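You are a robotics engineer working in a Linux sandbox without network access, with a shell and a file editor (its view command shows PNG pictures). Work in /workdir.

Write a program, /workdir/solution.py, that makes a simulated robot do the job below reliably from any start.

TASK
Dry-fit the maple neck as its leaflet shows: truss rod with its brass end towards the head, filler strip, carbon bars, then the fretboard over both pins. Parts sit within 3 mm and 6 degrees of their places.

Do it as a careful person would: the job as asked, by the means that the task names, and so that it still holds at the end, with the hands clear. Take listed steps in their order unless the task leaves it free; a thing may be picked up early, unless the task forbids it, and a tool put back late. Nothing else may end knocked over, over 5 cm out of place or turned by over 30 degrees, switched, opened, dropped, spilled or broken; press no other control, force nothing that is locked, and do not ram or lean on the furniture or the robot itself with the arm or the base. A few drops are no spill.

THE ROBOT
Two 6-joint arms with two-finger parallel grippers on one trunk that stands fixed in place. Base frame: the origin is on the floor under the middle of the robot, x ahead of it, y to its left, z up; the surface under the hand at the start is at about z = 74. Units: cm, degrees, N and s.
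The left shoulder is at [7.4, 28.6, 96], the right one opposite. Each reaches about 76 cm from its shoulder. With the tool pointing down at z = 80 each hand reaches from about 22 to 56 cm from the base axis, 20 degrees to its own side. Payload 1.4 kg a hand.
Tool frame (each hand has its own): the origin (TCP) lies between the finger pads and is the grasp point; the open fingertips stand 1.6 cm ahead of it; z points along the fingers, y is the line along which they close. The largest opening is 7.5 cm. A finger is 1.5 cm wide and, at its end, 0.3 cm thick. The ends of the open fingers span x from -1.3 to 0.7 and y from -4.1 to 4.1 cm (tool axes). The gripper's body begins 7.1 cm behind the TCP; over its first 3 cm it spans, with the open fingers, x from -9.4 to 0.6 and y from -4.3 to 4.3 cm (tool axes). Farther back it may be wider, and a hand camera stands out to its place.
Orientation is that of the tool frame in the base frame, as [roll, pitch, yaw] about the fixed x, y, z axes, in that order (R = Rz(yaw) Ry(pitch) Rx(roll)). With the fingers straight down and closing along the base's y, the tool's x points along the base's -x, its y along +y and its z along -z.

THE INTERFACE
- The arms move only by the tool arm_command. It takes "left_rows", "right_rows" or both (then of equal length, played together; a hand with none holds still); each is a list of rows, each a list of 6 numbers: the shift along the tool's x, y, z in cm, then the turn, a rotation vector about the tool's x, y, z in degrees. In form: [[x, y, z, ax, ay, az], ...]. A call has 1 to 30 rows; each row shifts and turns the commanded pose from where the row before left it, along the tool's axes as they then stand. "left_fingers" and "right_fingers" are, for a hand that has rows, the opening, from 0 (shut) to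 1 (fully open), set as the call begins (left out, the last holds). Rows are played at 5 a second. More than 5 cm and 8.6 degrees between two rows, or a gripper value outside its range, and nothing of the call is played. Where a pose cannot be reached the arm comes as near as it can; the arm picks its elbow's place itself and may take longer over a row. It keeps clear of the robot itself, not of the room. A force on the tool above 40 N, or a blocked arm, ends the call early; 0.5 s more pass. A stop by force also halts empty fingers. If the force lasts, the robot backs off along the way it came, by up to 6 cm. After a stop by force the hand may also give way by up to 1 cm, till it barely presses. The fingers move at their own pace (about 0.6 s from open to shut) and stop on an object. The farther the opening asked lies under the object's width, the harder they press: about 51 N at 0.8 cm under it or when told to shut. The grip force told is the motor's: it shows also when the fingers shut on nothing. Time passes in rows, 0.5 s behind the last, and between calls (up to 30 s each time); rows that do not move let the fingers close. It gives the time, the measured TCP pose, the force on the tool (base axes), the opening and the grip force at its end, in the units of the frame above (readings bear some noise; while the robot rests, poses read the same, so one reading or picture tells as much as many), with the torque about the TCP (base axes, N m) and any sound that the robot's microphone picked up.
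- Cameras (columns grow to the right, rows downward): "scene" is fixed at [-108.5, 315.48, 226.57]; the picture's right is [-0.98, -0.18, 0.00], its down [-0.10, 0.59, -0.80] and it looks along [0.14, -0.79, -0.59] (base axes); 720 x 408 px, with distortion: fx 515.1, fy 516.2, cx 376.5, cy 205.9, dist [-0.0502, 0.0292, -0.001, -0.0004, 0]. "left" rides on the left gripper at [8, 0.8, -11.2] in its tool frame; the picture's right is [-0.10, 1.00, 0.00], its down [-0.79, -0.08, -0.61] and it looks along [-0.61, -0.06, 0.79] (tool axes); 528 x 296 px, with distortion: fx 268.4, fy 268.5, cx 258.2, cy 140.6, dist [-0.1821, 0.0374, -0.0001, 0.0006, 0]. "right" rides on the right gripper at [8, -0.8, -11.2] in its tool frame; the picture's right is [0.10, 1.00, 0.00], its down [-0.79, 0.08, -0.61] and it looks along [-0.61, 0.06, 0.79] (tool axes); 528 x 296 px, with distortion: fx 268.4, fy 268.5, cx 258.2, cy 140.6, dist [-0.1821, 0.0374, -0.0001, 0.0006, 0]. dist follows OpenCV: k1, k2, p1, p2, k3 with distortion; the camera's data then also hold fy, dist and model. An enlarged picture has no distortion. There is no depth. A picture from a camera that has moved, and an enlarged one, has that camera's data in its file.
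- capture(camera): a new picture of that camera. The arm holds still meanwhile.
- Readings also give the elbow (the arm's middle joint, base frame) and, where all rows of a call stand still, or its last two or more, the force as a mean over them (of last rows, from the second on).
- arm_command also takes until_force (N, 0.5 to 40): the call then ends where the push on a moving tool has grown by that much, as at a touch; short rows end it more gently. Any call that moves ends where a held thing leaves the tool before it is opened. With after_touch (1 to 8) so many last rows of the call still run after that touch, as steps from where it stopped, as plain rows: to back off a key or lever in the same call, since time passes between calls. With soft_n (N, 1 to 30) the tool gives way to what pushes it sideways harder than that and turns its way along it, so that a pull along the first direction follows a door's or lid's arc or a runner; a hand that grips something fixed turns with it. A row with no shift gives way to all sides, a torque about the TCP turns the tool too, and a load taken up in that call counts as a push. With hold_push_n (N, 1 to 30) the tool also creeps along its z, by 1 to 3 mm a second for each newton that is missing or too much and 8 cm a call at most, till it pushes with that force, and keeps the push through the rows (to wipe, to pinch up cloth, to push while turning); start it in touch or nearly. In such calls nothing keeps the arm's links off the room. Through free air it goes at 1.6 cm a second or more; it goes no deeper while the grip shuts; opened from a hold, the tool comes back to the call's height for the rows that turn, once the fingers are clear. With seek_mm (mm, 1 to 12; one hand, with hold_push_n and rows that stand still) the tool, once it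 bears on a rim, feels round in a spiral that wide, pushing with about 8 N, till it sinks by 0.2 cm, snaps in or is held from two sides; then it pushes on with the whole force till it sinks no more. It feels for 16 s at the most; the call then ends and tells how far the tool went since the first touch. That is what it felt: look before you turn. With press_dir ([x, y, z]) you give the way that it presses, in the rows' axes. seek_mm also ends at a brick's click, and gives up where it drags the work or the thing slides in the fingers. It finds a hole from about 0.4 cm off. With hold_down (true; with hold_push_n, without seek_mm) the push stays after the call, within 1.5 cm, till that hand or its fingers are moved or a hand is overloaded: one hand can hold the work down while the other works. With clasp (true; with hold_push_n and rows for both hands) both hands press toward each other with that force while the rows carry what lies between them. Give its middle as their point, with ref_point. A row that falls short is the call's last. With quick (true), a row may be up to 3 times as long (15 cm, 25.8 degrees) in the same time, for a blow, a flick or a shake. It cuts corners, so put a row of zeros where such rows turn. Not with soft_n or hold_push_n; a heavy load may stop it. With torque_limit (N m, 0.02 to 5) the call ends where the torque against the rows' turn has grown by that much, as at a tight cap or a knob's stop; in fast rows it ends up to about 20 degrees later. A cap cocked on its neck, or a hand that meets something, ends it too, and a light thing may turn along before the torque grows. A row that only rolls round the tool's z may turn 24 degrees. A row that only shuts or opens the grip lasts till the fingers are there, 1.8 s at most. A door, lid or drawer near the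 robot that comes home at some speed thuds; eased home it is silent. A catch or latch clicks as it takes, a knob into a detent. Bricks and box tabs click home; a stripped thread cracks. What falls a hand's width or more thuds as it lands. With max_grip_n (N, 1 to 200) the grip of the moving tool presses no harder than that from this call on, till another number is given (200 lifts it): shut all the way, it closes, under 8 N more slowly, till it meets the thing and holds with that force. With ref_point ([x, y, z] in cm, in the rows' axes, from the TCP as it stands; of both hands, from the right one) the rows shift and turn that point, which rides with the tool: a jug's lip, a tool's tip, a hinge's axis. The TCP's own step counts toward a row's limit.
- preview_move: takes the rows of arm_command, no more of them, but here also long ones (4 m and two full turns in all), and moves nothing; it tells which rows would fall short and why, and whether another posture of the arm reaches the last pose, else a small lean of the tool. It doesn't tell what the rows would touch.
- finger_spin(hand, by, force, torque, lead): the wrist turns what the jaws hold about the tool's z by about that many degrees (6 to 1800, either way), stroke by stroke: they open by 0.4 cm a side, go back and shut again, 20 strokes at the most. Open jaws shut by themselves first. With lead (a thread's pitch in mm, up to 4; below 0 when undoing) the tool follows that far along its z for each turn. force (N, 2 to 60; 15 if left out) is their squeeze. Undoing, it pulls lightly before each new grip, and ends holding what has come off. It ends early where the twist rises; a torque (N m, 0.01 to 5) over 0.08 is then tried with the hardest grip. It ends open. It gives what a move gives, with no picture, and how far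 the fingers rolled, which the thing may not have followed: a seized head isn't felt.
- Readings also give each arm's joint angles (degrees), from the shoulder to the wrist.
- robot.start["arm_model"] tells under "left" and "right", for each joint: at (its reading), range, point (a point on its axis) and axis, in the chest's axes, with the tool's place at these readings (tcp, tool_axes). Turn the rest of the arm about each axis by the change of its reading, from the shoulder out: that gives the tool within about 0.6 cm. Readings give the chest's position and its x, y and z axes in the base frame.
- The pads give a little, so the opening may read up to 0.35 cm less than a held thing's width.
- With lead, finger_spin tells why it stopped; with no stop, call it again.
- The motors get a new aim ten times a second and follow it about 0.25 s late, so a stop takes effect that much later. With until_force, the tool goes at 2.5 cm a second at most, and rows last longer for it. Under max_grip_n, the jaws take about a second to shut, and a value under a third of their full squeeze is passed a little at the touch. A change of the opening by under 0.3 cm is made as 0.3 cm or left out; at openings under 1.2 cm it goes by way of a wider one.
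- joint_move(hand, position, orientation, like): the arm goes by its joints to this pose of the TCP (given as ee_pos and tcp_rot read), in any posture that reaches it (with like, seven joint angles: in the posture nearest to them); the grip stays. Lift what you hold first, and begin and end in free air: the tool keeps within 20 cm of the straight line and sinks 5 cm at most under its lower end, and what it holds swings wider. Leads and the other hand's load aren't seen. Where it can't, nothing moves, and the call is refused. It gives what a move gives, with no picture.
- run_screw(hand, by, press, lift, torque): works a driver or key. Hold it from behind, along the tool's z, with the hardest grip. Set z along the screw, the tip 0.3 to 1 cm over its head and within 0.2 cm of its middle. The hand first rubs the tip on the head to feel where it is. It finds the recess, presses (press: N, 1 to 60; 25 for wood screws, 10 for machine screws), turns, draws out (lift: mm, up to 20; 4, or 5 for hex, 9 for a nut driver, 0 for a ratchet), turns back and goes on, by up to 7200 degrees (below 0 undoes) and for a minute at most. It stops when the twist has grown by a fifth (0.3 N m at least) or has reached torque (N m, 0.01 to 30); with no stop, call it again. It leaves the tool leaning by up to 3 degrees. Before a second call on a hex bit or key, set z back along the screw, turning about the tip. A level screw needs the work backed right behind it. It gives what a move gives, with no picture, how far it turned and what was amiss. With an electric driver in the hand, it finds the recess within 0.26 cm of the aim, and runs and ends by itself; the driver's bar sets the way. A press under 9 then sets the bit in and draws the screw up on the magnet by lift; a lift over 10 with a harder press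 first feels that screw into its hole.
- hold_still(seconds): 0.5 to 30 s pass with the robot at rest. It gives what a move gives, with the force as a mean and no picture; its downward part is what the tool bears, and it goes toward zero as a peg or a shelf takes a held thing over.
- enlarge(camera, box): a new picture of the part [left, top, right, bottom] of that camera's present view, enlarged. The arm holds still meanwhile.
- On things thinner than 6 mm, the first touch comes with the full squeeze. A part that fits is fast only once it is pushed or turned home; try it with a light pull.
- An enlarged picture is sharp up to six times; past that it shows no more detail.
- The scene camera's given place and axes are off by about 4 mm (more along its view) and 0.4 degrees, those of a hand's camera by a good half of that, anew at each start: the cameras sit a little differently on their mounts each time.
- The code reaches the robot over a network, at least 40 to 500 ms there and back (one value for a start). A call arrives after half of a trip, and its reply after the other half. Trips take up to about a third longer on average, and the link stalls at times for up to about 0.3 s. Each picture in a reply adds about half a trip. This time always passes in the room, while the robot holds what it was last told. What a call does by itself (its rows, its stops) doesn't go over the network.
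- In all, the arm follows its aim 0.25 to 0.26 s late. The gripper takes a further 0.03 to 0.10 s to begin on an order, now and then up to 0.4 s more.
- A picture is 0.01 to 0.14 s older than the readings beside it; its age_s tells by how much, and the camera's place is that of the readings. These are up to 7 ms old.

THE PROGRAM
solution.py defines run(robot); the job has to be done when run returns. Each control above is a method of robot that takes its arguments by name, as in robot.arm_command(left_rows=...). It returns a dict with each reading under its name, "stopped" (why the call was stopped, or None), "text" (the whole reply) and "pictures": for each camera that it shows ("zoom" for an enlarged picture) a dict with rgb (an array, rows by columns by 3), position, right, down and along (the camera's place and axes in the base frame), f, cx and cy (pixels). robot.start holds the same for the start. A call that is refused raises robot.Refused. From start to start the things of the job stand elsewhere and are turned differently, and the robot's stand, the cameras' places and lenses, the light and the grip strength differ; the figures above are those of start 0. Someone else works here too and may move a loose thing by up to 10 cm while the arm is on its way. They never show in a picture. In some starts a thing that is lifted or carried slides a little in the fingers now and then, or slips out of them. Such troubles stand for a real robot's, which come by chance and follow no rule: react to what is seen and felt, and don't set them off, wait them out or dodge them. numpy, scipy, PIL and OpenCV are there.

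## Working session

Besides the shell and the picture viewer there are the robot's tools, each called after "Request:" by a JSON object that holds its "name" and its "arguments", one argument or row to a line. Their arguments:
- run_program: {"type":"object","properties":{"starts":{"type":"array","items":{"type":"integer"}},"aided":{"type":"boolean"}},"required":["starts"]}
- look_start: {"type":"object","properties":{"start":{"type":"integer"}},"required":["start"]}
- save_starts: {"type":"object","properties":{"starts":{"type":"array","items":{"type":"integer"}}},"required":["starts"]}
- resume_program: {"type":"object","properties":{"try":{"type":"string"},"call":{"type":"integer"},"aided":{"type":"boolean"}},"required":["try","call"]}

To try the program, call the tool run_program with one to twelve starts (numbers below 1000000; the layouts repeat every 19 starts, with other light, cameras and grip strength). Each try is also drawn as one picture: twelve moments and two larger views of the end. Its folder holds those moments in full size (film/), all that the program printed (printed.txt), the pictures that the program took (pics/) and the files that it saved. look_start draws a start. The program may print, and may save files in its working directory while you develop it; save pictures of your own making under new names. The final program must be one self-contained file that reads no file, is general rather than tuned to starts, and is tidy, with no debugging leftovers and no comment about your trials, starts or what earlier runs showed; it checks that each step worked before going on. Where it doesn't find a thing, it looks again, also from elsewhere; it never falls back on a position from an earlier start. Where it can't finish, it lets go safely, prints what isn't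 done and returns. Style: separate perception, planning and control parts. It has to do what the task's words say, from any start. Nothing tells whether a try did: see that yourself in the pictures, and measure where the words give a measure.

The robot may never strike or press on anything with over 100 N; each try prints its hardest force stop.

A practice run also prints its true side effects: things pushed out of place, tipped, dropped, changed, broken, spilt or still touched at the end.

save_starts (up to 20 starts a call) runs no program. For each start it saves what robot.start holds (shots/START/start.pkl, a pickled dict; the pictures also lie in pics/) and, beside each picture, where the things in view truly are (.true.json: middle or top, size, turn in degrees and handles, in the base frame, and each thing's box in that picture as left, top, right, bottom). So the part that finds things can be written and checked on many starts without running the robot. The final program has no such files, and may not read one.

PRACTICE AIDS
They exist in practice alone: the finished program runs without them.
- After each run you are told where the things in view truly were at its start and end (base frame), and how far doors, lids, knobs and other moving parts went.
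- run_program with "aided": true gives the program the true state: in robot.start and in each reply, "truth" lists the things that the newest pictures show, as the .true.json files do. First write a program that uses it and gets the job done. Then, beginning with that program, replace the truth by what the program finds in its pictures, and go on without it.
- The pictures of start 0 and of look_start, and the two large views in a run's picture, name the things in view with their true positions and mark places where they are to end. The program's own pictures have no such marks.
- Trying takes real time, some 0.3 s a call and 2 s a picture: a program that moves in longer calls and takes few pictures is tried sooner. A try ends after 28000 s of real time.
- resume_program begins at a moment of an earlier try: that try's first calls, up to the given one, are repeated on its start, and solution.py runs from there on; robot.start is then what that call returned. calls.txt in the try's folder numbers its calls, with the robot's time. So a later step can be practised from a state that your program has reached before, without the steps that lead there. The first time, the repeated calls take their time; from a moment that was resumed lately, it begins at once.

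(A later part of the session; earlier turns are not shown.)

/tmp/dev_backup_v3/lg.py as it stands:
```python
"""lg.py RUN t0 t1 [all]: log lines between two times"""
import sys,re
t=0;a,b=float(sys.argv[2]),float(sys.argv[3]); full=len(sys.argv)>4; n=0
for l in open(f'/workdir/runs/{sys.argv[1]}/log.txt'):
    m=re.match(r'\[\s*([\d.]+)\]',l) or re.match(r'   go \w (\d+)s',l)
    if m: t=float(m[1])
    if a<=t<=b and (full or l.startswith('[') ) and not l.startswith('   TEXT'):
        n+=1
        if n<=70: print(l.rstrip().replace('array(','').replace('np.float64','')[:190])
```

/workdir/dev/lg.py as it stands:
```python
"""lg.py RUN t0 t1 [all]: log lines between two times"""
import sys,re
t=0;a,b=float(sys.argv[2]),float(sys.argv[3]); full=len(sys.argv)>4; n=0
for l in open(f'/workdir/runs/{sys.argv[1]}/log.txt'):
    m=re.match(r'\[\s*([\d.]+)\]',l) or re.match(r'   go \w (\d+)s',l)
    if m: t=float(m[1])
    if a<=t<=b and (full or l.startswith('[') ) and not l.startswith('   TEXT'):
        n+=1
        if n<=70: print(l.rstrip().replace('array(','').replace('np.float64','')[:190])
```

Request:
{"name": "run_program", "arguments": {
  "starts": [6,8,11,13,14,15,1,18],
  "aided": true
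}}

```text
start 6: the program ran to its end; ended at 904 s after 654 calls; force stops 0; side effects: none; picture: runs/055_start6/film.png
truly, at the start (base frame, cm): truss rod middle [41.4, 0.8, 75.7], turned -40.0 degrees; mahogany filler strip middle [37.6, -3.8, 75.5], turned -40.0 degrees; carbon bar middle [39.6, -1.5, 75.7], turned -40.0 degrees; carbon bar middle [44.0, 2.6, 75.7], turned -40.0 degrees; slotted fretboard middle [53.3, 23.5, 75.5], turned -45.0 degrees; fretboard rest middle [53.3, 23.5, 74.6], turned -45.0 degrees; strip rest middle [40.2, -0.1, 74.7], turned -40.0 degrees; neck leaflet middle [61.7, 38.8, 87.3], turned -46.0 degrees; bushing block middle [2.1, 35.4, 74.8], turned -45.0 degrees
truly, at the end (base frame, cm): slotted fretboard middle [45.2, 16.9, 77.7], turned -45.0 degrees; strip rest middle [40.2, -0.1, 74.7], turned -40.0 degrees; fretboard rest middle [53.4, 23.6, 74.6], turned -45.0 degrees; bushing block middle [2.1, 35.4, 74.8], turned -45.0 degrees; neck leaflet middle [61.7, 38.8, 87.3], turned -46.0 degrees
[ 49.8] DROP rod carry 0.2 from z 7.2 -> x 6.7 out -12.8 yaw 0 tilt 32 z [0.8 3.6]
[ 49.8] TROUBLE dropped
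[149.3] rod l there True proud [] []
[149.3] OK truss rod
[184.8] DROP filler carry 0.7 from z 8.2 -> x 3.3 out -6.0 yaw 3 tilt 0 z [0.  0.6]
[184.8] TROUBLE dropped
[199.8] filler l there False proud [] [nan nan]
[257.3] TROUBLE the fingers did not get to the filler strip
[361.6] filler l there True proud [] [0.14 0.12]
[361.6] OK filler strip
[390.9] DROP bar lift from z 7.7 -> x 8.7 out -10.7 yaw 6 tilt 58 z [1.2 2.1]
[390.9] TROUBLE dropped
[436.7] TROUBLE the first carbon bar is no longer where it was
[495.3] TROUBLE the first carbon bar is no longer where it was
[551.7] PASS first carbon bar right True
[579.3] TROUBLE the first carbon bar does not show in the fingers
[579.3] PASS first carbon bar right True
[590.9] TROUBLE the first carbon bar does not show in the fingers
[650.8] PASS first carbon bar left True
[678.4] PASS first carbon bar right False
[733.0] retry bar
[762.6] bar l there True proud [] []
[762.6] OK first carbon bar
[797.4] DROP board carry 0.6 from z 7.6 -> x -0.9 out 9.3 yaw 5 tilt 0 z [1.2 1.8]
[797.4] TROUBLE dropped
[904.0] left True [ 0.03 -0.    0.06  0.03 -0.04  0.07  0.03 -0.08  0.07]
[904.0] OK fretboard
real 1212 sim 904.0 at 12:35:08

start 8: the program ran to its end; ended at 775 s after 607 calls; force stops 0; side effects: none; picture: runs/055_start8/film.png
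truly, at the start (base frame, cm): truss rod middle [41.7, -13.0, 75.7], turned -93.0 degrees; mahogany filler strip middle [35.7, -12.6, 75.5], turned -93.0 degrees; carbon bar middle [38.7, -12.9, 75.7], turned -93.0 degrees; carbon bar middle [44.7, -14.0, 75.7], turned -93.0 degrees; slotted fretboard middle [65.1, -10.8, 75.5], turned -88.0 degrees; strip rest middle [40.2, -12.5, 74.7], turned -93.0 degrees; tuner bushing middle [36.5, 35.5, 75.6], turned -5.0 degrees; fretboard rest middle [65.1, -10.8, 74.6], turned -88.0 degrees; tuner bushing middle [36.5, 38.7, 75.6], turned -22.0 degrees
truly, at the end (base frame, cm): carbon bar middle [46.9, -9.2, 74.5], turned -92.0 degrees; slotted fretboard middle [54.0, 0.0, 77.7], turned -90.0 degrees; strip rest middle [39.4, -12.5, 74.7], turned -93.0 degrees; fretboard rest middle [65.0, -10.8, 74.6], turned -88.0 degrees; bushing block middle [36.5, 43.5, 74.8], turned -90.0 degrees; neck leaflet middle [82.0, -5.0, 87.3], turned -91.0 degrees; gold tuner middle [38.6, 58.5, 76.0], turned -90.0 degrees; neck rest middle [64.0, 62.6, 75.0], turned -90.0 degrees
[ 43.5] DROP rod carry 0.5 from z 8.2 -> x 7.8 out -4.1 yaw -1 tilt 2 z [1.2 3.4]
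[ 43.5] TROUBLE dropped
[144.2] retry rod
[156.0] retry rod
[168.8] retry rod
[171.4] TROUBLE the truss rod did not go into its channel
[216.7] rod r there True proud [] []
[216.7] OK truss rod
[249.7] DROP filler lift from z 8.0 -> x 13.0 out -18.2 yaw -4 tilt 1 z [1.1 2.2]
[249.7] TROUBLE dropped
[353.0] filler l there True proud [] [0.04 0.04]
[353.0] OK filler strip
[387.9] DROP bar carry 0.4 from z 9.4 -> x 9.5 out -6.8 yaw -2 tilt 0 z [0.  0.9]
[387.9] TROUBLE dropped
[403.2] bar r there False proud [] []
[586.7] bar r there True proud [] []
[586.7] OK first carbon bar
[658.8] DROP board carry 1.0 from z 7.9 -> x 3.1 out -0.1 yaw 1 tilt 1 z [3.4 4.7]
[658.8] TROUBLE dropped
[774.4] left True [-0.   -0.01  0.04 -0.   -0.03  0.05 -0.   -0.04  0.06]
[774.4] OK fretboard
real 1095 sim 774.4 at 12:33:11

start 11: the program ran to its end; ended at 631 s after 470 calls; force stops 0; side effects: none; picture: runs/055_start11/film.png
truly, at the start (base frame, cm): truss rod middle [35.1, 2.3, 75.7], turned -91.0 degrees; mahogany filler strip middle [29.1, 2.4, 75.5], turned -91.0 degrees; carbon bar middle [32.1, 2.3, 75.7], turned -91.0 degrees; carbon bar middle [38.1, 1.4, 75.7], turned -91.0 degrees; slotted fretboard middle [60.6, -7.2, 75.5], turned -88.0 degrees; strip rest middle [33.6, 2.7, 74.7], turned -91.0 degrees; tuner bushing middle [31.5, 35.5, 75.6], turned -5.0 degrees; fretboard rest middle [60.6, -7.2, 74.6], turned -88.0 degrees; tuner bushing middle [31.5, 38.7, 75.6], turned -22.0 degrees; tuner bushing middle [31.5, 41.9, 75.6], turned -39.0 degrees; bushing block middle [31.5, 43.5, 74.8], turned -90.0 degrees; tuner bushing middle [31.5, 45.1, 75.6], turned -56.0 degrees
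truly, at the end (base frame, cm): carbon bar middle [37.8, 1.4, 75.7], turned -90.0 degrees; slotted fretboard middle [49.1, 0.0, 77.7], turned -90.0 degrees; strip rest middle [33.3, 2.6, 74.7], turned -90.0 degrees; fretboard rest middle [60.6, -7.2, 74.6], turned -88.0 degrees; bushing block middle [31.5, 43.5, 74.8], turned -90.0 degrees; neck leaflet middle [78.2, -5.9, 87.3], turned -90.0 degrees; gold tuner middle [33.6, 58.5, 76.0], turned -90.0 degrees
[ 43.8] DROP rod lift from z 7.6 -> x -1.9 out -13.6 yaw -3 tilt 0 z [1.5 2.5]
[ 43.8] TROUBLE dropped
[144.0] rod l there True proud [] []
[144.0] OK truss rod
[175.2] DROP filler lift from z 7.9 -> x -1.9 out -19.5 yaw -1 tilt 0 z [1.2 1.8]
[175.2] TROUBLE dropped
[283.1] filler r there True proud [] [0.12 0.1 ]
[283.1] OK filler strip
[314.8] DROP bar lift from z 8.1 -> x -1.7 out -16.1 yaw 1 tilt 90 z [1.5 2. ]
[314.8] TROUBLE dropped
[377.5] PASS first carbon bar right True
[459.4] bar l there True proud [] []
[459.4] OK first carbon bar
[531.2] DROP board carry 1.0 from z 8.4 -> x 1.7 out 0.5 yaw -0 tilt 7 z [3.4 5.3]
[531.2] TROUBLE dropped
[630.4] left True [0.01 0.06 0.06 0.01 0.05 0.06 0.01 0.04 0.07]
[630.4] OK fretboard
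real 882 sim 630.4 at 12:29:39

start 13: the program ran to its end; ended at 273 s after 194 calls; force stops 0; side effects: none; picture: runs/055_start13/film.png
truly, at the start (base frame, cm): truss rod middle [36.8, 0.3, 75.7], turned -89.0 degrees; mahogany filler strip middle [30.8, 0.3, 75.5], turned -89.0 degrees; carbon bar middle [33.8, 0.2, 75.7], turned -89.0 degrees; carbon bar middle [39.9, -0.6, 75.7], turned -89.0 degrees; slotted fretboard middle [61.4, -9.4, 75.5], turned -92.0 degrees; strip rest middle [35.3, 0.6, 74.7], turned -89.0 degrees; tuner bushing middle [31.5, 30.5, 75.6], turned -5.0 degrees; tuner bushing middle [31.5, 33.7, 75.6], turned -22.0 degrees; tuner bushing middle [31.5, 36.9, 75.6], turned -39.0 degrees; bushing block middle [31.5, 38.5, 74.8], turned -90.0 degrees; slotted bone nut middle [36.8, 38.5, 74.5], turned -86.0 degrees; tuner bushing middle [31.5, 40.1, 75.6], turned -56.0 degrees; tuner bushing middle [31.5, 43.3, 75.6], turned -73.0 degrees; fretboard rest middle [61.4, -9.4, 74.6], turned -92.0 degrees; tuner bushing middle [31.5, 46.5, 75.6], turned -90.0 degrees
truly, at the end (base frame, cm): truss rod middle [43.3, -1.7, 74.4], turned -90.0 degrees; mahogany filler strip middle [30.6, 0.2, 75.5], turned -89.0 degrees; carbon bar middle [33.6, 0.1, 75.7], turned -89.0 degrees; carbon bar middle [39.5, -0.6, 75.7], turned -89.0 degrees; slotted fretboard middle [61.4, -9.4, 75.5], turned -92.0 degrees; tuner bushing middle [31.5, 30.5, 75.6], turned -5.0 degrees; tuner bushing middle [31.5, 33.7, 75.6], turned -22.0 degrees; tuner bushing middle [31.5, 36.9, 75.6], turned -39.0 degrees; tuner bushing middle [31.5, 40.1, 75.6], turned -56.0 degrees; bushing block middle [31.5, 38.5, 74.8], turned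 -90.0 degrees; slotted bone nut middle [36.8, 38.5, 74.5], turned -86.0 degrees; tuner bushing middle [31.5, 43.3, 75.6], turned -73.0 degrees; tuner bushing middle [31.5, 46.5, 75.6], turned -90.0 degrees; gold tuner middle [33.6, 53.5, 76.0], turned -90.0 degrees; strip rest middle [35.0, 0.5, 74.7], turned -89.0 degrees; gold tuner middle [33.6, 59.4, 76.0], turned -95.0 degrees
[ 41.6] DROP rod carry 0.3 from z 7.3 -> x -3.6 out -5.6 yaw -0 tilt 90 z [-0.1  0.9]
[ 41.6] TROUBLE dropped
[114.9] TROUBLE the truss rod is out of reach
[152.0] TROUBLE the truss rod is out of reach
[189.5] TROUBLE the truss rod is out of reach
[227.2] TROUBLE the truss rod is out of reach
[264.9] TROUBLE the truss rod is out of reach
[270.2] FAILED truss rod the truss rod is out of reach x -3.5 out -5.4 yaw 0 tilt 90 z [-0.1  0.9]
real 321 sim 272.6 at 12:20:43

start 14: the program ran to its end; ended at 280 s after 170 calls; force stops 0; side effects: none; picture: runs/055_start14/film.png
truly, at the start (base frame, cm): truss rod middle [30.5, -7.9, 75.7], turned -97.0 degrees; mahogany filler strip middle [24.6, -7.1, 75.5], turned -97.0 degrees; carbon bar middle [27.6, -7.6, 75.7], turned -97.0 degrees; carbon bar middle [33.4, -9.2, 75.7], turned -97.0 degrees; slotted fretboard middle [56.1, -4.4, 75.5], turned -90.0 degrees; strip rest middle [29.1, -7.4, 74.7], turned -97.0 degrees; fretboard rest middle [56.1, -4.4, 74.6], turned -90.0 degrees; slotted bone nut middle [31.8, 38.5, 74.5], turned -86.0 degrees; bushing block middle [26.5, 38.5, 74.8], turned -90.0 degrees; neck leaflet middle [72.3, -11.2, 87.3], turned -92.0 degrees
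truly, at the end (base frame, cm): truss rod middle [38.1, -6.3, 74.5], turned -90.0 degrees; mahogany filler strip middle [24.6, -7.1, 75.5], turned -97.0 degrees; carbon bar middle [27.6, -7.6, 75.7], turned -97.0 degrees; carbon bar middle [33.4, -9.2, 75.7], turned -97.0 degrees; slotted fretboard middle [56.1, -4.4, 75.5], turned -90.0 degrees; tuner bushing middle [26.5, 30.5, 75.6], turned -5.0 degrees; tuner bushing middle [26.5, 33.7, 75.6], turned -22.0 degrees; tuner bushing middle [26.5, 36.9, 75.6], turned -39.0 degrees; tuner bushing middle [26.5, 40.1, 75.6], turned -56.0 degrees; bushing block middle [26.5, 38.5, 74.8], turned -90.0 degrees; slotted bone nut middle [31.8, 38.5, 74.5], turned -86.0 degrees; tuner bushing middle [26.5, 43.3, 75.6], turned -73.0 degrees; tuner bushing middle [26.5, 46.5, 75.6], turned -90.0 degrees; strip rest middle [29.1, -7.4, 74.7], turned -97.0 degrees; gold tuner middle [28.6, 53.5, 76.0], turned -90.0 degrees; gold tuner middle [28.6, 59.4, 76.0], turned -95.0 degrees
[ 49.8] DROP rod carry 0.8 from z 8.6 -> x 0.6 out -5.5 yaw 1 tilt 180 z [0.  0.9]
[ 49.8] TROUBLE dropped
[101.8] TROUBLE the truss rod is out of reach
[143.9] TROUBLE the truss rod is out of reach
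[186.1] TROUBLE the truss rod is out of reach
[228.4] TROUBLE the truss rod is out of reach
[270.7] TROUBLE the truss rod is out of reach
[276.8] FAILED truss rod the truss rod is out of reach x 0.8 out -5.3 yaw 1 tilt 180 z [0.  0.9]
real 307 sim 280.1 at 12:20:28

start 15: the program ran to its end; ended at 758 s after 520 calls; force stops 0; side effects: none; picture: runs/055_start15/film.png
truly, at the start (base frame, cm): truss rod middle [31.9, -14.9, 75.7], turned -86.0 degrees; mahogany filler strip middle [25.9, -15.3, 75.5], turned -86.0 degrees; carbon bar middle [28.9, -15.2, 75.7], turned -86.0 degrees; carbon bar middle [34.9, -15.6, 75.7], turned -86.0 degrees; slotted fretboard middle [54.6, -18.1, 75.5], turned -88.0 degrees; strip rest middle [30.4, -14.7, 74.7], turned -86.0 degrees; tuner bushing middle [26.5, 25.5, 75.6], turned -5.0 degrees; tuner bushing middle [26.5, 28.7, 75.6], turned -22.0 degrees; tuner bushing middle [26.5, 31.9, 75.6], turned -39.0 degrees; fretboard rest middle [54.6, -18.1, 74.6], turned -88.0 degrees; bushing block middle [26.5, 33.5, 74.8], turned -90.0 degrees; slotted bone nut middle [31.8, 33.5, 74.5], turned -86.0 degrees; tuner bushing middle [26.5, 35.1, 75.6], turned -56.0 degrees
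truly, at the end (base frame, cm): carbon bar middle [34.5, -15.7, 75.6], turned -86.0 degrees; slotted fretboard middle [44.0, -10.0, 77.7], turned -90.0 degrees; fretboard rest middle [54.6, -18.1, 74.6], turned -88.0 degrees; strip rest middle [30.0, -14.8, 74.7], turned -86.0 degrees; bushing block middle [26.5, 33.5, 74.8], turned -90.0 degrees; neck leaflet middle [71.3, -8.7, 87.3], turned -90.0 degrees; neck rest middle [54.0, 52.7, 75.0], turned -90.0 degrees
[ 49.0] DROP rod carry 0.4 from z 8.3 -> x 1.8 out -6.2 yaw 5 tilt 0 z [0.  0.9]
[ 49.0] TROUBLE dropped
[187.1] rod r there True proud [] []
[187.1] OK truss rod
[230.7] DROP filler carry 0.4 from z 9.2 -> x 2.1 out -10.3 yaw 4 tilt 1 z [1.1 2.2]
[230.7] TROUBLE dropped
[249.1] filler r there False proud [] [nan nan]
[372.8] filler r there True proud [] [0.06 0.04]
[372.8] OK filler strip
[417.8] DROP bar carry 0.6 from z 9.3 -> x 0.5 out -5.9 yaw 5 tilt 90 z [0.  0.5]
[417.8] TROUBLE dropped
[436.4] bar r there False proud [] []
[487.6] PASS first carbon bar left True
[542.5] retry bar
[554.6] retry bar
[589.0] bar r there True proud [] []
[589.0] OK first carbon bar
[628.6] DROP board carry 0.1 from z 6.8 -> x 5.5 out 10.2 yaw 4 tilt 0 z [1.2 1.9]
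[628.6] TROUBLE dropped
[757.3] left True [ 0.05 -0.01  0.08  0.05  0.01  0.06  0.05  0.03  0.05]
[757.3] OK fretboard
real 1027 sim 757.3 at 12:32:04

start 1: the program ran to its end; ended at 1464 s after 833 calls; force stops 0; side effects: none; picture: runs/055_start1/film.png
truly, at the start (base frame, cm): truss rod middle [31.2, -19.8, 75.7], turned -137.0 degrees; mahogany filler strip middle [27.1, -15.4, 75.5], turned -137.0 degrees; carbon bar middle [29.1, -17.7, 75.7], turned -137.0 degrees; carbon bar middle [32.6, -22.6, 75.7], turned -137.0 degrees; slotted fretboard middle [44.4, -41.7, 75.5], turned -135.0 degrees; fretboard rest middle [44.4, -41.7, 74.6], turned -135.0 degrees; strip rest middle [30.4, -18.5, 74.7], turned -137.0 degrees; neck leaflet middle [57.5, -50.6, 87.3], turned -134.0 degrees; tuner bushing middle [50.9, 6.4, 75.6], turned -50.0 degrees; tuner bushing middle [53.2, 8.6, 75.6], turned -67.0 degrees; tuner bushing middle [55.4, 10.9, 75.6], turned -84.0 degrees; bushing block middle [56.6, 12.0, 74.8], turned -135.0 degrees; tuner bushing middle [57.7, 13.2, 75.6], turned -101.0 degrees; slotted bone nut middle [60.3, 8.3, 74.5], turned -131.0 degrees; tuner bushing middle [60.0, 15.4, 75.6], turned -118.0 degrees
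truly, at the end (base frame, cm): truss rod middle [37.4, -31.9, 76.3], turned -135.0 degrees; mahogany filler strip middle [38.3, -30.9, 77.1], turned -135.0 degrees; carbon bar middle [28.8, -17.5, 75.7], turned -137.0 degrees; carbon bar middle [39.2, -32.0, 76.9], turned -135.0 degrees; slotted fretboard middle [42.3, -36.3, 75.5], turned -134.0 degrees; strip rest middle [30.2, -18.3, 74.7], turned -137.0 degrees; fretboard rest middle [44.8, -42.1, 74.6], turned -135.0 degrees; neck leaflet middle [57.5, -50.6, 87.3], turned -134.0 degrees; tuner bushing middle [50.9, 6.4, 75.6], turned -50.0 degrees; tuner bushing middle [53.2, 8.6, 75.6], turned -67.0 degrees; tuner bushing middle [55.4, 10.9, 75.6], turned -84.0 degrees; tuner bushing middle [57.7, 13.2, 75.6], turned -101.0 degrees; bushing block middle [56.6, 12.0, 74.8], turned -135.0 degrees; tuner bushing middle [60.0, 15.4, 75.6], turned -118.0 degrees; tuner bushing middle [62.2, 17.7, 75.6], turned -135.0 degrees
[ 71.0] DROP rod carry 0.3 from z 8.0 -> x -4.3 out -6.6 yaw -1 tilt 0 z [0.  0.9]
[ 71.0] TROUBLE dropped
[196.8] TROUBLE the right arm did not finish a move: stopped in row 5 (right hand): the held thing left the tool; the commanded pose is now the measured one
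[244.8] TROUBLE the truss rod is out of reach
[383.1] rod r there True proud [] []
[383.1] OK truss rod
[431.8] DROP filler lift from z 7.7 -> x -8.8 out -14.3 yaw -1 tilt 0 z [1.2 1.8]
[431.8] TROUBLE dropped
[551.2] filler r there True proud [] [-0.12 -0.14]
[551.2] OK filler strip
[605.5] DROP bar carry 0.2 from z 8.0 -> x -2.7 out -7.6 yaw -1 tilt 0 z [0.  0.9]
[605.5] TROUBLE dropped
[623.4] bar r there False proud [] []
[635.6] TROUBLE the right arm did not finish a move: out of reach
[658.0] TROUBLE the right arm did not finish a move: out of reach
[679.9] TROUBLE the right arm did not finish a move: out of reach
[708.1] TROUBLE the right arm did not finish a move: out of reach
[824.4] bar r there True proud [] []
[824.4] OK first carbon bar
[860.3] TROUBLE the right arm did not finish a move: stopped in row 5 (right hand): the held thing left the tool; the commanded pose is now the measured one
[950.7] TROUBLE the fingers did not get to the fretboard
[1079.0] TROUBLE a move of the right arm was refused: 1.0002121020770514 is not a number from 0 to 1
[1164.7] TROUBLE the fretboard is no longer where it was
[1316.5] TROUBLE the fingers did not get to the fretboard
[1442.7] TROUBLE the fingers did not get to the fretboard
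[1460.3] FAILED fretboard the fingers did not get to the fretboard x -0.3 out 6.8 yaw 2 tilt 28 z [-0.3  3.3]
real 1614 sim 1464.0 at 12:42:15

start 18: the program ran to its end; ended at 1056 s after 724 calls; force stops 0; side effects: none; picture: runs/055_start18/film.png
truly, at the start (base frame, cm): truss rod middle [39.9, -10.4, 75.7], turned -86.0 degrees; mahogany filler strip middle [33.9, -10.8, 75.5], turned -86.0 degrees; carbon bar middle [36.9, -10.7, 75.7], turned -86.0 degrees; carbon bar middle [42.9, -11.0, 75.7], turned -86.0 degrees; slotted fretboard middle [65.9, -14.7, 75.5], turned -87.0 degrees; strip rest middle [38.3, -10.1, 74.7], turned -86.0 degrees; tuner bushing middle [36.5, 25.5, 75.6], turned -5.0 degrees; tuner bushing middle [36.5, 28.7, 75.6], turned -22.0 degrees; tuner bushing middle [36.5, 31.9, 75.6], turned -39.0 degrees; bushing block middle [36.5, 33.5, 74.8], turned -90.0 degrees; tuner bushing middle [36.5, 35.1, 75.6], turned -56.0 degrees; slotted bone nut middle [41.8, 33.5, 74.5], turned -86.0 degrees; fretboard rest middle [65.9, -14.7, 74.6], turned -87.0 degrees; tuner bushing middle [36.5, 38.3, 75.6], turned -73.0 degrees
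truly, at the end (base frame, cm): mahogany filler strip middle [54.0, -9.9, 77.1], turned -90.0 degrees; carbon bar middle [53.9, -9.7, 77.6], turned -90.0 degrees; carbon bar middle [42.9, -11.1, 76.0], turned -84.0 degrees; slotted fretboard middle [65.9, -14.7, 75.5], turned -87.0 degrees; bushing block middle [36.5, 33.5, 74.8], turned -90.0 degrees; strip rest middle [37.7, -10.3, 74.7], turned -84.0 degrees; gold tuner middle [38.6, 48.5, 76.0], turned -90.0 degrees; gold tuner middle [38.6, 54.4, 76.0], turned -95.0 degrees; gold tuner middle [38.7, 59.8, 76.0], turned -78.0 degrees
[ 63.5] DROP rod carry 0.3 from z 8.0 -> x 2.1 out -10.0 yaw 1 tilt 0 z [0.  0.9]
[ 63.5] TROUBLE dropped
[192.3] rod r there True proud [] []
[192.3] OK truss rod
[229.1] TROUBLE the right arm did not finish a move: stopped in row 3 (right hand): the held thing left the tool; the commanded pose is now the measured one
[306.8] DROP filler lift from z 7.8 -> x 1.5 out -21.8 yaw 2 tilt 90 z [1.2 1.8]
[306.8] TROUBLE dropped
[402.4] retry filler
[445.4] filler r there True proud [] [-0.04 -0.04]
[445.4] OK filler strip
[490.6] DROP bar carry 0.9 from z 9.4 -> x 2.3 out -0.8 yaw -2 tilt 0 z [3.4 4.3]
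[490.6] TROUBLE dropped
[508.0] bar r there True proud [-1, 1] []
[564.6] TROUBLE the first carbon bar is not in the fingers
[715.9] retry bar
[760.4] retry bar
[777.7] retry bar
[780.9] TROUBLE the first carbon bar did not go into its channel
[809.4] retry bar
[828.1] retry bar
[874.1] retry bar
[877.5] TROUBLE the first carbon bar did not go into its channel
[899.1] retry bar
[913.8] retry bar
[942.0] retry bar
[945.1] TROUBLE the first carbon bar did not go into its channel
[963.0] retry bar
[1009.5] retry bar
[1026.7] retry bar
[1029.9] TROUBLE the first carbon bar did not go into its channel
[1047.0] FAILED first carbon bar the first carbon bar did not go into its channel x 2.6 out -12.4 yaw 4 tilt 0 z [1.5 2.4]
real 1391 sim 1056.3 at 12:38:34
```

```bash
cd /workdir; python3 dev/lg.py 055_start18 508 660 | grep -v "see \|votes" | cut -c1-200 | head -36; echo; python3 dev/lg.py 055_start1 623 660 all | cut -c1-220 | grep -v "pic "; grep -A3 "TEXT" runs/055_start1/log.txt | grep -i "reach" | head -3 | cut -c1-600
```

```text
[508.0]    colour r [-0.25  0.56]
[508.0] far wall bar 0.32 -0.8
[508.0] rims [(0.0), (1.0)]
[508.0] bar r there True proud [-1, 1] []
[514.7] candidates [(0.35, [63. , -6.5, 76.1])), (0.61, [43.7, -9.9, 76.1])), (0.08, [ 58.6, -50.9,  76.1])), (0.32, [60.7, -9.2, 78.4])), (0.34, [56.1, -8.7, 78.4]))]
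[535.9]    section 0 [42.7  -3.   75.62] [ 43.54 -17.01  76.18] 7.9
[540.0]    attitudes [30.8]
[545.6] examined [3, 3] False [ 43.38 -10.02  76.52] 5
[545.6] first carbon bar right [ 43.38 -10.02  76.52] grip [ 0.74 -0.    1.28] [ 0. 25.  0.]
[559.6] grasp miss [-0.44 -0.02  1.96]
[562.4] grasp miss [ 0.03  0.04 -0.14]
[564.6] thickness 0.12
[564.6] TROUBLE the first carbon bar is not in the fingers
[584.7] candidates [(0.02, [ 64. , -17.9,  76.1])), (0.07, [ 39. , -51.7,  76.1]))]
[619.3] candidates [(0.93, [43.7, -9.5, 76.1])), (0.09, [62.9, -6.7, 76.1])), (0.03, [ 56.8, -51.6,  76.1]))]
[634.9]    section 0 [42.68 -2.61 75.66] [ 45.14 -16.43  75.06] 10.8
[639.0]    attitudes [32.3]
[644.6] examined [3, 3] False [43.71 -9.27 75.82] 4
[644.6] first carbon bar right [43.71 -9.27 75.82] grip [ 0.74 -0.    1.28] [ 0. 25.  0.]
[658.2] grasp miss [ 0.25 -0.13  1.22]

   go r 623s #357 [ 24.7 -42.5  87. ] dq [-38.7  -5.6  28.4 -33.6   1.9   6. ] eq [-0.5 -0.6  0.   0.   0.2 -0.5] e [-0.13 -0.29  0.19] F [2.9, -1.2, 0.5] gap 7.51
[623.4]    colour r [ 0.16 -0.5 ]
[623.4] far wall bar -0.47 -0.63
[623.4] rims [(1.0), (1.0)]
[623.4] bar r there False proud [] []
   go l 627s #360 [ 33.  -16.8  91.7] dq [ 16.5 -13.4   5.6  13.1  18.6  24.3] eq [ 0.   0.  -0.7  1.1  0.2  0.8] e [-0.08  0.07  0.19] F [2.6, -4.0, 0.4] gap 7.51
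   go r 630s #362 [ 25.8 -38.2  96.6] dq [  9.3  -2.6 -20.4  28.5   0.1   9.2] eq [-0.  -0.7  0.5 -0.4  0.3  0.1] e [-0.07 -0.07  0.03] F [-0.2, -0.7, -2.0] gap 7.51
[630.0] candidates [(0.53, [ 33.4, -24.2,  76.1]))]
   go r 636s #365 [ 20.2 -32.5  97. ] dq [ 14.9 -34.7  19.7  -2.2  -3.1 -20.9] eq [-1.2  2.8 -2.1  0.5  0.1  2. ] e [ 0.47 -0.28  0.5 ] F [-1.1, 0.0, 0.2] gap 7.51
[635.6] TROUBLE the right arm did not finish a move: out of reach
   go r 638s #366 [ 28.9 -40.1 102.9] dq [-11.9  24.3 -25.   -1.9   2.9   5.2] eq [-0.1  0.5  0.3 -0.  -0.1 -0.2] e [-0.06 -0.03 -0.37] F [-2.6, 1.9, -2.6] gap 7.51
   go l 644s #367 [27.2 28.2 97.9] dq [-58.  -41.9  38.   38.1  -9.9 -10.4] eq [-0.3 -1.1 -0.4  1.4  0.1  0.3] e [-0.45  0.13  0.62] F [2.3, -0.2, 0.9] gap 7.51
   go l 649s #368 [ 33.1 -16.7  92. ] dq [ 58.2  43.1 -37.1 -40.6   9.7   9.3] eq [-0.1  0.  -1.3  1.9  0.3  0.8] e [0.04 0.2  0.45] F [-2.1, 7.7, -1.4] gap 7.51
   go r 652s #370 [ 25.9 -38.1  96.5] dq [-1.6  8.   7.   4.  -0.6 13.8] eq [-0.1  0.1 -0.2  0.2 -0.1 -0. ] e [ 0.01 -0.02  0.03] F [0.4, 0.7, 1.5] gap 7.51
[652.3] candidates [(0.72, [ 33.6, -24. ,  76.1]))]
   go r 658s #373 [ 20.2 -32.3  96.9] dq [ 16.3 -35.5  20.2  -2.8  -1.9 -19.7] eq [-1.7  3.  -2.2  0.8 -0.3  1.3] e [ 0.38 -0.3   0.46] F [0.4, 0.0, 0.1] gap 7.51
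[658.0] TROUBLE the right arm did not finish a move: out of reach
   go r 660s #374 [ 28.8 -40.1 103. ] dq [-12.7  23.9 -24.9  -2.1   2.9   4.7] eq [-0.2  0.3  0.3  0.  -0.1 -0.1] e [-0.1  -0.05 -0.29] F [-1.8, 1.4, -2.5] gap 7.51
   TEXT ["right hand out of reach, approached as far as the arm can: row 8 (row 8: the arm would meet the robot's body; short by 0.5 cm and 3.0 degrees)"]
[635.6] TROUBLE the right arm did not finish a move: out of reach
   TEXT ["right hand out of reach, approached as far as the arm can: row 8 (row 8: the arm would meet the robot's body; short by 0.5 cm and 3.0 degrees)"]
```

```bash
cd /workdir; ls dev/*.py | tr '\n' ' '; cat dev/harness.py | cut -c1-200; sed -n 1,120p dev/c5_find.py
```

```text
dev/ba0.py dev/ba1.py dev/build.py dev/c1_geom.py dev/c2_models.py dev/c3_vision.py dev/c4_belief.py dev/c5_find.py dev/c6_plan.py dev/c7_control.py dev/c8_survey.py dev/c9_job.py dev/cc.py dev/collect.py dev/core.py dev/core_old.py dev/dbg.py dev/ds.py dev/ed.py dev/ends.py dev/err0.py dev/ev.py dev/fin.py dev/final.py dev/fit0.py dev/gp.py dev/harness.py dev/jc.py dev/kin.py dev/lay.py dev/lg.py dev/lib.py dev/ml.py dev/o1.py dev/o2.py dev/o3.py dev/o4.py dev/o5.py dev/o6.py dev/o7.py dev/o8.py dev/pc.py dev/raw.py dev/rp.py dev/seq.py dev/sh.py dev/sol_board.py dev/sol_data.py dev/sol_drop.py dev/sol_drop2.py dev/sol_giveup.py dev/sol_nudge.py dev/sol_probe.py dev/sol_stub.py dev/t1.py dev/t2.py dev/t3.py dev/t4.py dev/t5.py dev/t6.py dev/t7.py dev/t8.py dev/tr.py dev/tx.py dev/vis.py dev/xc.py dev/xd.py dev/xp.py dev/xp2.py dev/xq.py dev/xr.py dev/xr2.py dev/xr3.py dev/xs.py dev/xv.py import pickle,time,os,sys,traceback
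import numpy as np, cv2
import core
from core import *
from dbg import *
np.set_printoptions(suppress=True,linewidth=170,precision=2)
class Rec:
    def __init__(s,robot): s.r=robot; s.start=robot.start; s.Refused=robot.Refused; s.log=[]; s.clock=0
    def __getattr__(s,n):
        def f(**k):
            r=getattr(s.r,n)(**k); s.clock=r.get('clock',s.clock); e=dict(r)
            if 'pictures' in e: e['pictures']={c:{**p,'rgb':cv2.imencode('.png',np.asarray(p['rgb']))[1]} for c,p in e['pictures'].items()}
            s.log.append((n,k,e)); s.last=r
            if r.get('sound') or (n=='arm_command' and any(w in r['text'] for w in('sound','short','thud'))): print('   TEXT',[l for l in r['text'].split('\n') if any(w in l for w in('sound','short','
            return r
        return f
    def save(s): pickle.dump((dict(s.start),s.log),open('rec.pkl','wb'))
def load(path):
    st,log=pickle.load(open(path,'rb'))
    for n,k,e in log:
        for p in e.get('pictures',{}).values(): p['rgb']=cv2.imdecode(p['rgb'],1)
    return st,log
class Replay:
    def __init__(s,path): s.start,s.log=load(path); s.i=0; s.Refused=ValueError; s.clock=0
    def __getattr__(s,n):
        def f(**k):
            if s.i>=len(s.log): raise SystemExit('replay over')
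            m,kk,e=s.log[s.i]; s.i+=1
            if m!=n: raise SystemExit(f'replay diverged at {s.i}: {m} vs {n}')
            s.clock=e.get('clock',s.clock); s.last=e; return e
        return f
    def save(s): pass
class Dbg: n=0; cur=None; robot=None; dir='dbg'
def flush():
    c=Dbg.cur
    if c: cv2.imwrite(f'{Dbg.dir}/{c["n"]:03d}.jpg',overlay(c['p'],c['S'],1,c['t'])); print('   pic',c['t']+c['x'])
    Dbg.cur=None
def say(*a): flush(); print('[%5.1f]'%Dbg.robot.clock,*a,flush=True)
def tell(*a): say(*a); print('[%5.1f]'%Dbg.robot.clock,*a,file=Dbg.out)
def caller():
    f=sys._getframe(2); n=[]
    while f and f.f_code.co_name not in('run','fit'): n.append(f.f_code.co_name); f=f.f_back
    return '/'.join(x for x in n[::-1] if x!='steer')
def install(robot,d='dbg'):
    Dbg.robot=robot; Dbg.dir=d; os.makedirs(d,exist_ok=True); core.say=say; core.tell=tell; core.caller=caller
    take,match,absorb,follow=Belief.take,Belief.match,Belief.absorb,Driver.follow
    def t(s,h,data):
        flush(); p=take(s,h,data); Dbg.n+=1; Dbg.cur=dict(n=Dbg.n,p=p,S=[],t=f'{Dbg.n} {h[0]} z{p.focal[0]/268:.1f}',x=''); return p
    def m(s,h,b,*a,**k):
        r=match(s,h,b,*a,**k); c=Dbg.cur
        if c and r is not None and r.picture is c['p'] and len(c['S'])<8: c['S'].append(r); c['t']+=f' {b.kind[:4]} {r.count}/{r.quality:.2f}'+(f'/{r.end_quality:.2f}' if r.end_quality>=0 and b.kind!=
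        return r
    def ab(s,h,b,sm):
        T0=s.relative(h,b)[0]; tool=inverse(T0)@inverse(s.mount(h)); absorb(s,h,b,sm); d=inverse(T0)@s.relative(h,b)[0]
        q=np.zeros(3) if b.holder else tool[:3,3]; e=apply(d,q)-q; w=np.degrees(turn_of(d))
        if Dbg.cur and (abs(e).max()>.12 or abs(w).max()>.35): Dbg.cur['x']+=f' |{b.name.split()[-1][:4]} {e} {w}'
    def fo(s,h,P,speed,*a,**k):
        flush(); q0=s.belief.joints(h)
        try: return follow(s,h,P,speed,*a,**k)
        finally:
            A=s.belief.arms[h]; q=s.belief.joints(h); e=A.chain.forward(q)[:3,3]-A.chain.forward(np.array(P[-1]))[:3,3]
            if hasattr(robot,'last'): print(f'   go {h[0]} {robot.clock:.0f}s #{len(robot.log)}',A.told[:3,3].round(1),'dq',np.degrees(P[-1]-q0).round(1),'eq',np.degrees(q-P[-1]).round(1),'e',e,'F',ro
    Belief.take,Belief.match,Belief.absorb,Driver.follow=t,m,ab,fo
def main(robot,fn,d='dbg'):
    r=robot if isinstance(robot,Replay) else Rec(robot); install(r,d); t=time.time(); Dbg.out=sys.stdout
    if not isinstance(robot,Replay): sys.stdout=open('log.txt','w')
    try: fn(r)
    except BaseException as e: say(traceback.format_exc()); tb=traceback.extract_tb(e.__traceback__); tell('EXC',repr(e),[(f.name,f.lineno) for f in tb[-6:]])
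    flush(); r.save(); sys.stdout.flush(); sys.stdout=Dbg.out; print('real',round(time.time()-t),'sim',r.clock,'at',time.strftime('%H:%M:%S'))


# ======================================================================================
# Perception 3: finding the things in a view from above, made from the pictures
# ======================================================================================

def table_colour(colours):
    """The green table's among these log colours, or None. Taken relative to it, colours lose the light's tint."""
    green = (colours[..., 1] > colours[..., 0] - 0.02) & (colours @ [0.5, -1, 0.5] < -0.1)
    return np.median(colours[green], axis=0) if green.sum() > 500 else None


class TopView:
    """Log colours of the table as seen from above, for things at a given height. Rows go along y, columns along x."""

    CELL = 0.23
    OVER_FLOOR = 0.6  # a part's top is taken to be this high over what it lies on
    CORNER = np.array([5.0, -72.0])
    SHAPE = (628, 348)

    def __init__(self, height):
        rows, columns = np.indices(self.SHAPE)
        self.points = np.dstack([self.CORNER + self.CELL * np.dstack([columns, rows]), np.full(self.SHAPE, height)])
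        self.colour = np.zeros((*self.SHAPE, 3), np.float32)
        self.detail = np.zeros(self.SHAPE, np.float32)

    def add(self, picture, camera, hidden):
        """Each place keeps the colour of the picture that shows it in most detail."""
        points = apply(inverse(camera), self.points)
        pixels = picture.project(points)
        coarse = points[2::4, 2::4]
        covered = hidden(coarse.reshape(-1, 3)).reshape(coarse.shape[:2])
        covered = cv2.resize(covered.astype(np.float32), self.SHAPE[::-1]) > 0
        detail = picture.focal[0] * (camera[2, 3] - self.points[0, 0, 2]) / (points ** 2).sum(axis=2)
        detail *= picture.contains(pixels, 1) & ~covered & (detail > 2.6)
        colour = np.log(picture.colours(pixels) + 10)
        table, better = table_colour(colour[detail > 0]), detail > self.detail
        if table is not None:
            self.colour[better], self.detail[better] = colour[better] - table, detail[better]

    def colours_at(self, pose, points):
        cells = np.rint((apply(pose, points)[:, 1::-1] - self.CORNER[::-1]) / self.CELL).astype(int)
        return self.colour[tuple(np.clip(cells, 0, np.subtract(self.SHAPE, 1)).T)]

    def resemblance(self, kind, pose, length):
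        """How well the colours along a long part at this pose suit its kind, as far as they show; from 0 to 1."""
        x, y = np.meshgrid(np.linspace(-0.5, 0.5, 60) * length, np.array([-1, 0, 1]) * self.CELL)
        colours = self.colours_at(pose, np.c_[x.ravel(), y.ravel(), np.zeros(x.size)]).reshape(*x.shape, 3)
        seen = colours.any(axis=2).all(axis=0)
        return (likeness(kind, *np.moveaxis(colours, 2, 0)).max(axis=0) * seen).sum() / max(seen.sum(), 30)

    def sweep(self, pattern, length, count):
        """The best places for a long straight thing, as (score, pose); pattern rates its cross-section from 0 to 1."""
        seen = (self.detail > 0).astype(np.float32)
        if not seen.any():
            return []
        centre, radius = cv2.minEnclosingCircle(cv2.convexHull(cv2.findNonZero(seen)))
        size, cells = 2 * int(radius) + 41, int(length / self.CELL) | 1
        found = []
        for angle in rad(np.arange(0, 180, 1.5)):
            turn = rotation(angle * Z_AXIS)[:2, :2]
            warp = np.c_[turn, centre - turn @ [size // 2, size // 2]]
            values, known = (cv2.warpAffine(layer, warp, (size, size), flags=cv2.INTER_LINEAR | cv2.WARP_INVERSE_MAP)
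                             for layer in (self.colour, seen))
            rating = np.clip(pattern(*cv2.split(cv2.blur(values, (5, 1)))), 0, 1)
            rating = (cv2.dilate(rating, np.ones((3, 1))) - 0.4) * (cv2.erode(known, np.ones((7, 5))) > 0.99)
            inner, outer = (cv2.boxFilter(rating, -1, (n, 1), normalize=False) for n in (cells, cells + 16))
            score = cv2.blur((2 * inner - outer) / (0.6 * cells), (3, 3))
            for _ in range(count):
                _, top, _, (column, row) = cv2.minMaxLoc(score)
                score[max(row - 7, 0):row + 8] = -1
                place = self.CORNER + self.CELL * warp @ [column, row, 1]
                found.append((top, frame((*place, self.points[0, 0, 2]), angle * Z_AXIS)))
        best = []
        for score, pose in sorted(found, key=lambda item: -item[0]):
            if score > 0.15 and len(best) < count and not any(overlap(pose, other, length) for _, other in best):
                best.append((score, pose))
        return best


def overlap(pose, other, length):
    """Whether two long things would lie along one another."""
    points = apply(inverse(other) @ pose, np.linspace(-0.5, 0.5, 21)[:, None] * length * X_AXIS)
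    return ((np.abs(points[:, 1]) < 1.1) & (np.abs(points[:, 0]) < length / 2)).mean() > 0.3


def reversed_pose(pose):
    return pose @ frame(turn=np.pi * Z_AXIS)


def aside(layer, cells):
    return np.roll(layer, cells, axis=0)


def ridge(layer, cells=5):
    return layer - np.maximum(aside(layer, cells), aside(layer, -cells))


def likeness(kind, red, green, blue):
    """How well log colours, relative to the table's, suit this kind of part; from 0 to 1."""
    redder, bluer, scatter = {"rod": (-0.3, 0.66, 0.42), "filler": (0.68, -0.12, 0.12), "bar": (0.19, 0.16, 0.1),
                              "board": (0.48, 0.04, 0.1)}[kind]
    return np.exp(-0.5 * (np.hypot(red - green - redder, blue - green - bluer) / scatter) ** 4)


def neck_pattern(red, green, blue):
    """Three dark channels between four bright lands."""
    groove = ridge(-(red + green) / 2, 3)
    return np.minimum(groove, np.minimum(aside(groove, 6), aside(groove, -6))) / 0.15


def rod_pattern(red, green, blue):
    return np.minimum(ridge(blue - red), blue - red - 0.15) / 0.25


def filler_pattern(red, green, blue):
    return np.minimum(ridge(red - green), red - green - 0.25) / 0.2


def bar_pattern(red, green, blue):
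```

```bash
cd /workdir; sed -n 120,247p dev/c5_find.py; cat dev/rp.py; python3 dev/lg.py 055_start18 508 516 all | cut -c1-120
```

```text
def bar_pattern(red, green, blue):
    """Black, or grey where it mirrors the light, and not the shaded side of something coloured."""
    colour = cv2.dilate(np.maximum(red - green - 0.5, blue - red - 0.45), np.ones((5, 1)))
    return np.minimum(np.maximum(ridge(-green) / 0.25, ridge(blue - green) / 0.09), -colour / 0.08)


def board_pattern(red, green, blue):
    tint = (red + blue) / 2 - green
    inside = np.minimum(aside(tint, 8), aside(tint, -8))
    return np.minimum(inside - np.maximum(aside(tint, 16), aside(tint, -16)) + 0.04, inside - 0.12) / 0.12


def fallen_board_pattern(red, green, blue):
    """It may lean, or be half hidden, and so look narrow."""
    return cv2.blur(cv2.erode(likeness("board", red, green, blue), np.ones((5, 1))), (1, 9)) / 0.6


def candidates(view, kind, ahead=X_AXIS):
    """The poses at which a thing of this kind may lie, the likeliest first. It points ahead unless it shows otherwise."""
    pattern, length, count, least = {
        "neck": (neck_pattern, 37.2, 2, 0.15), "rod": (rod_pattern, 38.1, 2, 0.4), "filler": (filler_pattern, 40.6, 3, 0.4),
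        "bar": (bar_pattern, 37.0, 6, 0.4), "board": (board_pattern, NECK_LENGTH, 2, 0.35),
        "fallen board": (fallen_board_pattern, NECK_LENGTH, 1, 0.35)}[kind]
    poses = [pose if pose[:3, 0] @ ahead > 0 else reversed_pose(pose)
             for score, pose in view.sweep(pattern, length, count) if score > least]
    patch = np.array([(x, y, 0) for x in (-0.3, 0, 0.3) for y in (-0.3, 0, 0.3)])

    def brass(pose):
        return np.sort(view.colours_at(pose, 2 * patch + (NUT_X - SLEEVE_X) * X_AXIS) @ YELLOWER)[-3:].mean()

    def dots(pose):
        return np.mean([view.colours_at(pose, patch + (*dot, 0))[:, 2].max() for dot in DOTS])

    if kind == "rod":
        poses = [reversed_pose(pose) if brass(reversed_pose(pose)) > brass(pose) + 0.2 else pose for pose in poses]
        return [pose @ frame(-SLEEVE_X * X_AXIS) for pose in poses]
    if kind == "board":
        return [max(pose, reversed_pose(pose), key=dots) for pose in poses]
    return poses


# ======================================================================================
# Perception 4: how a fallen part lies
# ======================================================================================

class CrossSection:
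    """Votes of pictures from several sides on a long part's roll, z and y at one place along it.

    Places in the section are complex numbers, y + z j, in the axes of a level pose on the table.
    """

    CELL, ROLLS = 0.04, rad(np.arange(-90, 90, 5))

    def __init__(self, part, pose):
        self.kind, self.pose = part.kind, pose
        half = 2.2 + part.width / 2
        self.places = np.arange(-half, half, self.CELL) + 1j * np.arange(-0.5, 6, self.CELL)[:, None]
        corners = np.array([1, 1, -1, -1]) * part.width / 2 + np.array([1j, -1j, -1j, 1j]) * part.height / 2
        self.corners = np.outer(np.exp(1j * self.ROLLS), corners)
        self.votes = np.tile(np.float32(-0.1 * self.places.real ** 2), (len(self.ROLLS), 1, 1))

    def points(self, places, x=0.0):
        return apply(self.pose, np.stack(np.broadcast_arrays(x, places.real, places.imag), axis=-1))

    def at(self, layer, shift):
        """The layer's values this far from each place."""
        warp = np.c_[np.eye(2), (shift.real / self.CELL, shift.imag / self.CELL)]
        return cv2.warpAffine(np.float32(layer), warp, layer.shape[::-1], flags=cv2.INTER_LINEAR | cv2.WARP_INVERSE_MAP)

    def keep_out_of(self, solids, pose):
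        """Rules out the places at which the part would reach into the table, or into these solids at this pose."""
        points = apply(inverse(pose), self.points(self.places))
        gap = np.min([self.places.imag, *(solid.distance(points) for solid in solids)], axis=0)
        for votes, corners in zip(self.votes, self.corners):
            votes -= 10 * np.clip(-0.1 - np.min([self.at(gap, corner) for corner in corners], axis=0), 0, 1)

    def add(self, picture, camera, hidden, table):
        """A picture votes for edges at the part's corners, for its colour between them, and for other colours beyond."""
        eye = complex(*(inverse(self.pose) @ camera)[1:3, 3])
        ahead, across = 2j - eye, np.arange(-7, 7, 0.02)
        lines = self.points(2j + 1j * ahead / abs(ahead) * across, np.linspace(-2, 2, 15)[:, None])
        pixels = picture.project(apply(inverse(camera), lines))
        colours = np.log(np.median(picture.colours(pixels), axis=0) + 10) - table
        step = np.linalg.norm(np.roll(colours, 3, axis=0) - np.roll(colours, -3, axis=0), axis=1)
        peaks = (step >= cv2.dilate(step, np.ones((9, 1))).ravel()) * step ** 2 / (step ** 2 + 0.2 ** 2)
        edges = np.minimum(np.convolve(peaks, np.exp(-0.5 * (np.arange(-12, 13) / 4) ** 2), "same"), 1)

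        rays = (self.places - eye) / ahead
        lines = np.minimum(np.searchsorted(across, rays.imag / rays.real * abs(ahead)), len(across) - 1)
        coarse = apply(inverse(camera), self.points(self.places[2::4, 2::4] + 0.25j))
        covered = cv2.resize(np.float32(hidden(coarse.reshape(-1, 3)).reshape(coarse.shape[:2])), lines.shape[::-1])
        seen = picture.contains(pixels, 3).all(axis=0)[lines] & (covered < 0.5)
        edges, like = ((values[lines] - 0.4) * seen for values in (edges, likeness(self.kind, *colours.T)))
        for votes, corners in zip(self.votes, self.corners):
            sighted = corners / ahead * abs(ahead)
            first, last, nearest = sighted.imag.argmin(), sighted.imag.argmax(), sighted.real.argmin()
            beyond = 0.16 * np.exp(1j * np.angle(corners[last] - corners[first]))
            votes += self.at(edges, corners[first]) + self.at(edges, corners[last])
            votes += sum(self.at(like, place) for place in np.linspace(corners[first], corners[last], 11)[1:-1]) / 6
            votes -= 0.4 * (self.at(like, corners[first] - beyond) + self.at(like, corners[last] + beyond))
            if np.abs(sighted[[first, last]].imag - sighted[nearest].imag).min() > 0.1:
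                votes += np.maximum(self.at(edges, corners[nearest]), 0)

    def joined(self, section):
        """The pose of the part's middle that this section and a like one farther along agree on best; None if on none."""
        rows, columns = round(2.2 / self.CELL), round(1 / self.CELL)  # how far apart the two places may be
        window = np.ones((2 * rows + 1, 2 * columns + 1), np.uint8)
        askew = 2 * (np.abs(self.ROLLS) > rad(50)) if self.kind == "board" else np.minimum(np.abs(np.sin(2 * self.ROLLS)), 0.5) * 4.4
        votes = self.votes + [cv2.dilate(layer, window) for layer in section.votes] - askew[:, None, None]
        say('   votes', votes.max())
        if votes.max() < 5.2:
            return None
        roll, *cell = np.unravel_index(votes.argmax(), votes.shape)
        apart = (self.places - self.places[tuple(cell)]) / self.CELL
        partner = np.where((np.abs(apart.real) < columns + 0.5) & (np.abs(apart.imag) < rows + 0.5), section.votes[roll], -np.inf)
        near, far = self.points(self.places[tuple(cell)]), section.points(self.places.flat[partner.argmax()])
        x, y, z = unit(far - near)
        say('   section', round(np.degrees(self.ROLLS[roll])), near, far, round(float(votes.max()), 1))
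        return frame((near + far) / 2, Rotation.from_euler("xyz", (self.ROLLS[roll], -np.arcsin(z), np.arctan2(y, x))).as_matrix())


def attitudes(part, middle):
    """The ways in which the part may lie with its cross-section like this: whether overturned, and its middle's pose."""
    if part.kind == "board":
        return list(itertools.product((False, True), (middle, reversed_pose(middle))))
    roll = roll_of(middle)
    on_side = abs(roll) > rad(45 if part.kind == "filler" else 65)
    return [(on_side and part.kind != "filler", middle @ frame(turn=on_side * -np.sign(roll) * np.pi / 2 * X_AXIS))]
"""replay with a hook on tell: from rp import *; replay(run, hook, until)"""
import sys; sys.path.insert(0,'/workdir/dev')
from harness import *
def replay(run,hook,until=1e9,board=False,sayhook=None):
    r=Replay('/workdir/runs/'+run+'/rec.pkl'); F=Fitter(r); core.caller=caller
    if board: F.parts=F.parts[4:]
    def t(*a):
        if r.clock>until: raise SystemExit
        hook(F,r,a)
    core.tell=t; core.say=(lambda *a:sayhook(F,r,a)) if sayhook else (lambda *a:None)
    try: F.run()
    except (SystemExit,Trouble) as e: print(run,'end',e)
    return F
   go r 508s #306 [ 51.2 -28.8  86.4] dq [ -2.4  37.  -23.7 -36.2 -12.  -30.1] eq [ 0.1 -0.1 -0.1  0.3 -0.3 -0. ] e [-0.
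   pic 178 r z1.0 neck 355/0.82
   pic 179 r z2.7 neck 500/0.86
[508.0]    colour r [-0.25  0.56]
[508.0] far wall bar 0.32 -0.8
[508.0] rims [(0.0), (1.0)]
[508.0] bar r there True proud [-1, 1] []
   go l 512s #309 [43.  -3.2 93.8] dq [ 16.6   0.6 -14.9  19.5  13.2  29.6] eq [-0.4  0.2 -0.5  0.5 -1.  -0.8] e [-0.01 
   pic 180 l z1.0 neck 447/0.84
   go r 515s #311 [ 46.7 -25.2  94.6] dq [  7.   -4.5 -13.   24.7  10.6  19.7] eq [-0.   0.   0.2 -0.2  0.1  0.1] e [-0.
   pic 181 r z1.0 neck 426/0.83
[514.7] candidates [(0.35, [63. , -6.5, 76.1])), (0.61, [43.7, -9.9, 76.1])), (0.08, [ 58.6, -50.9,  76.1])), (0.32, [60
```

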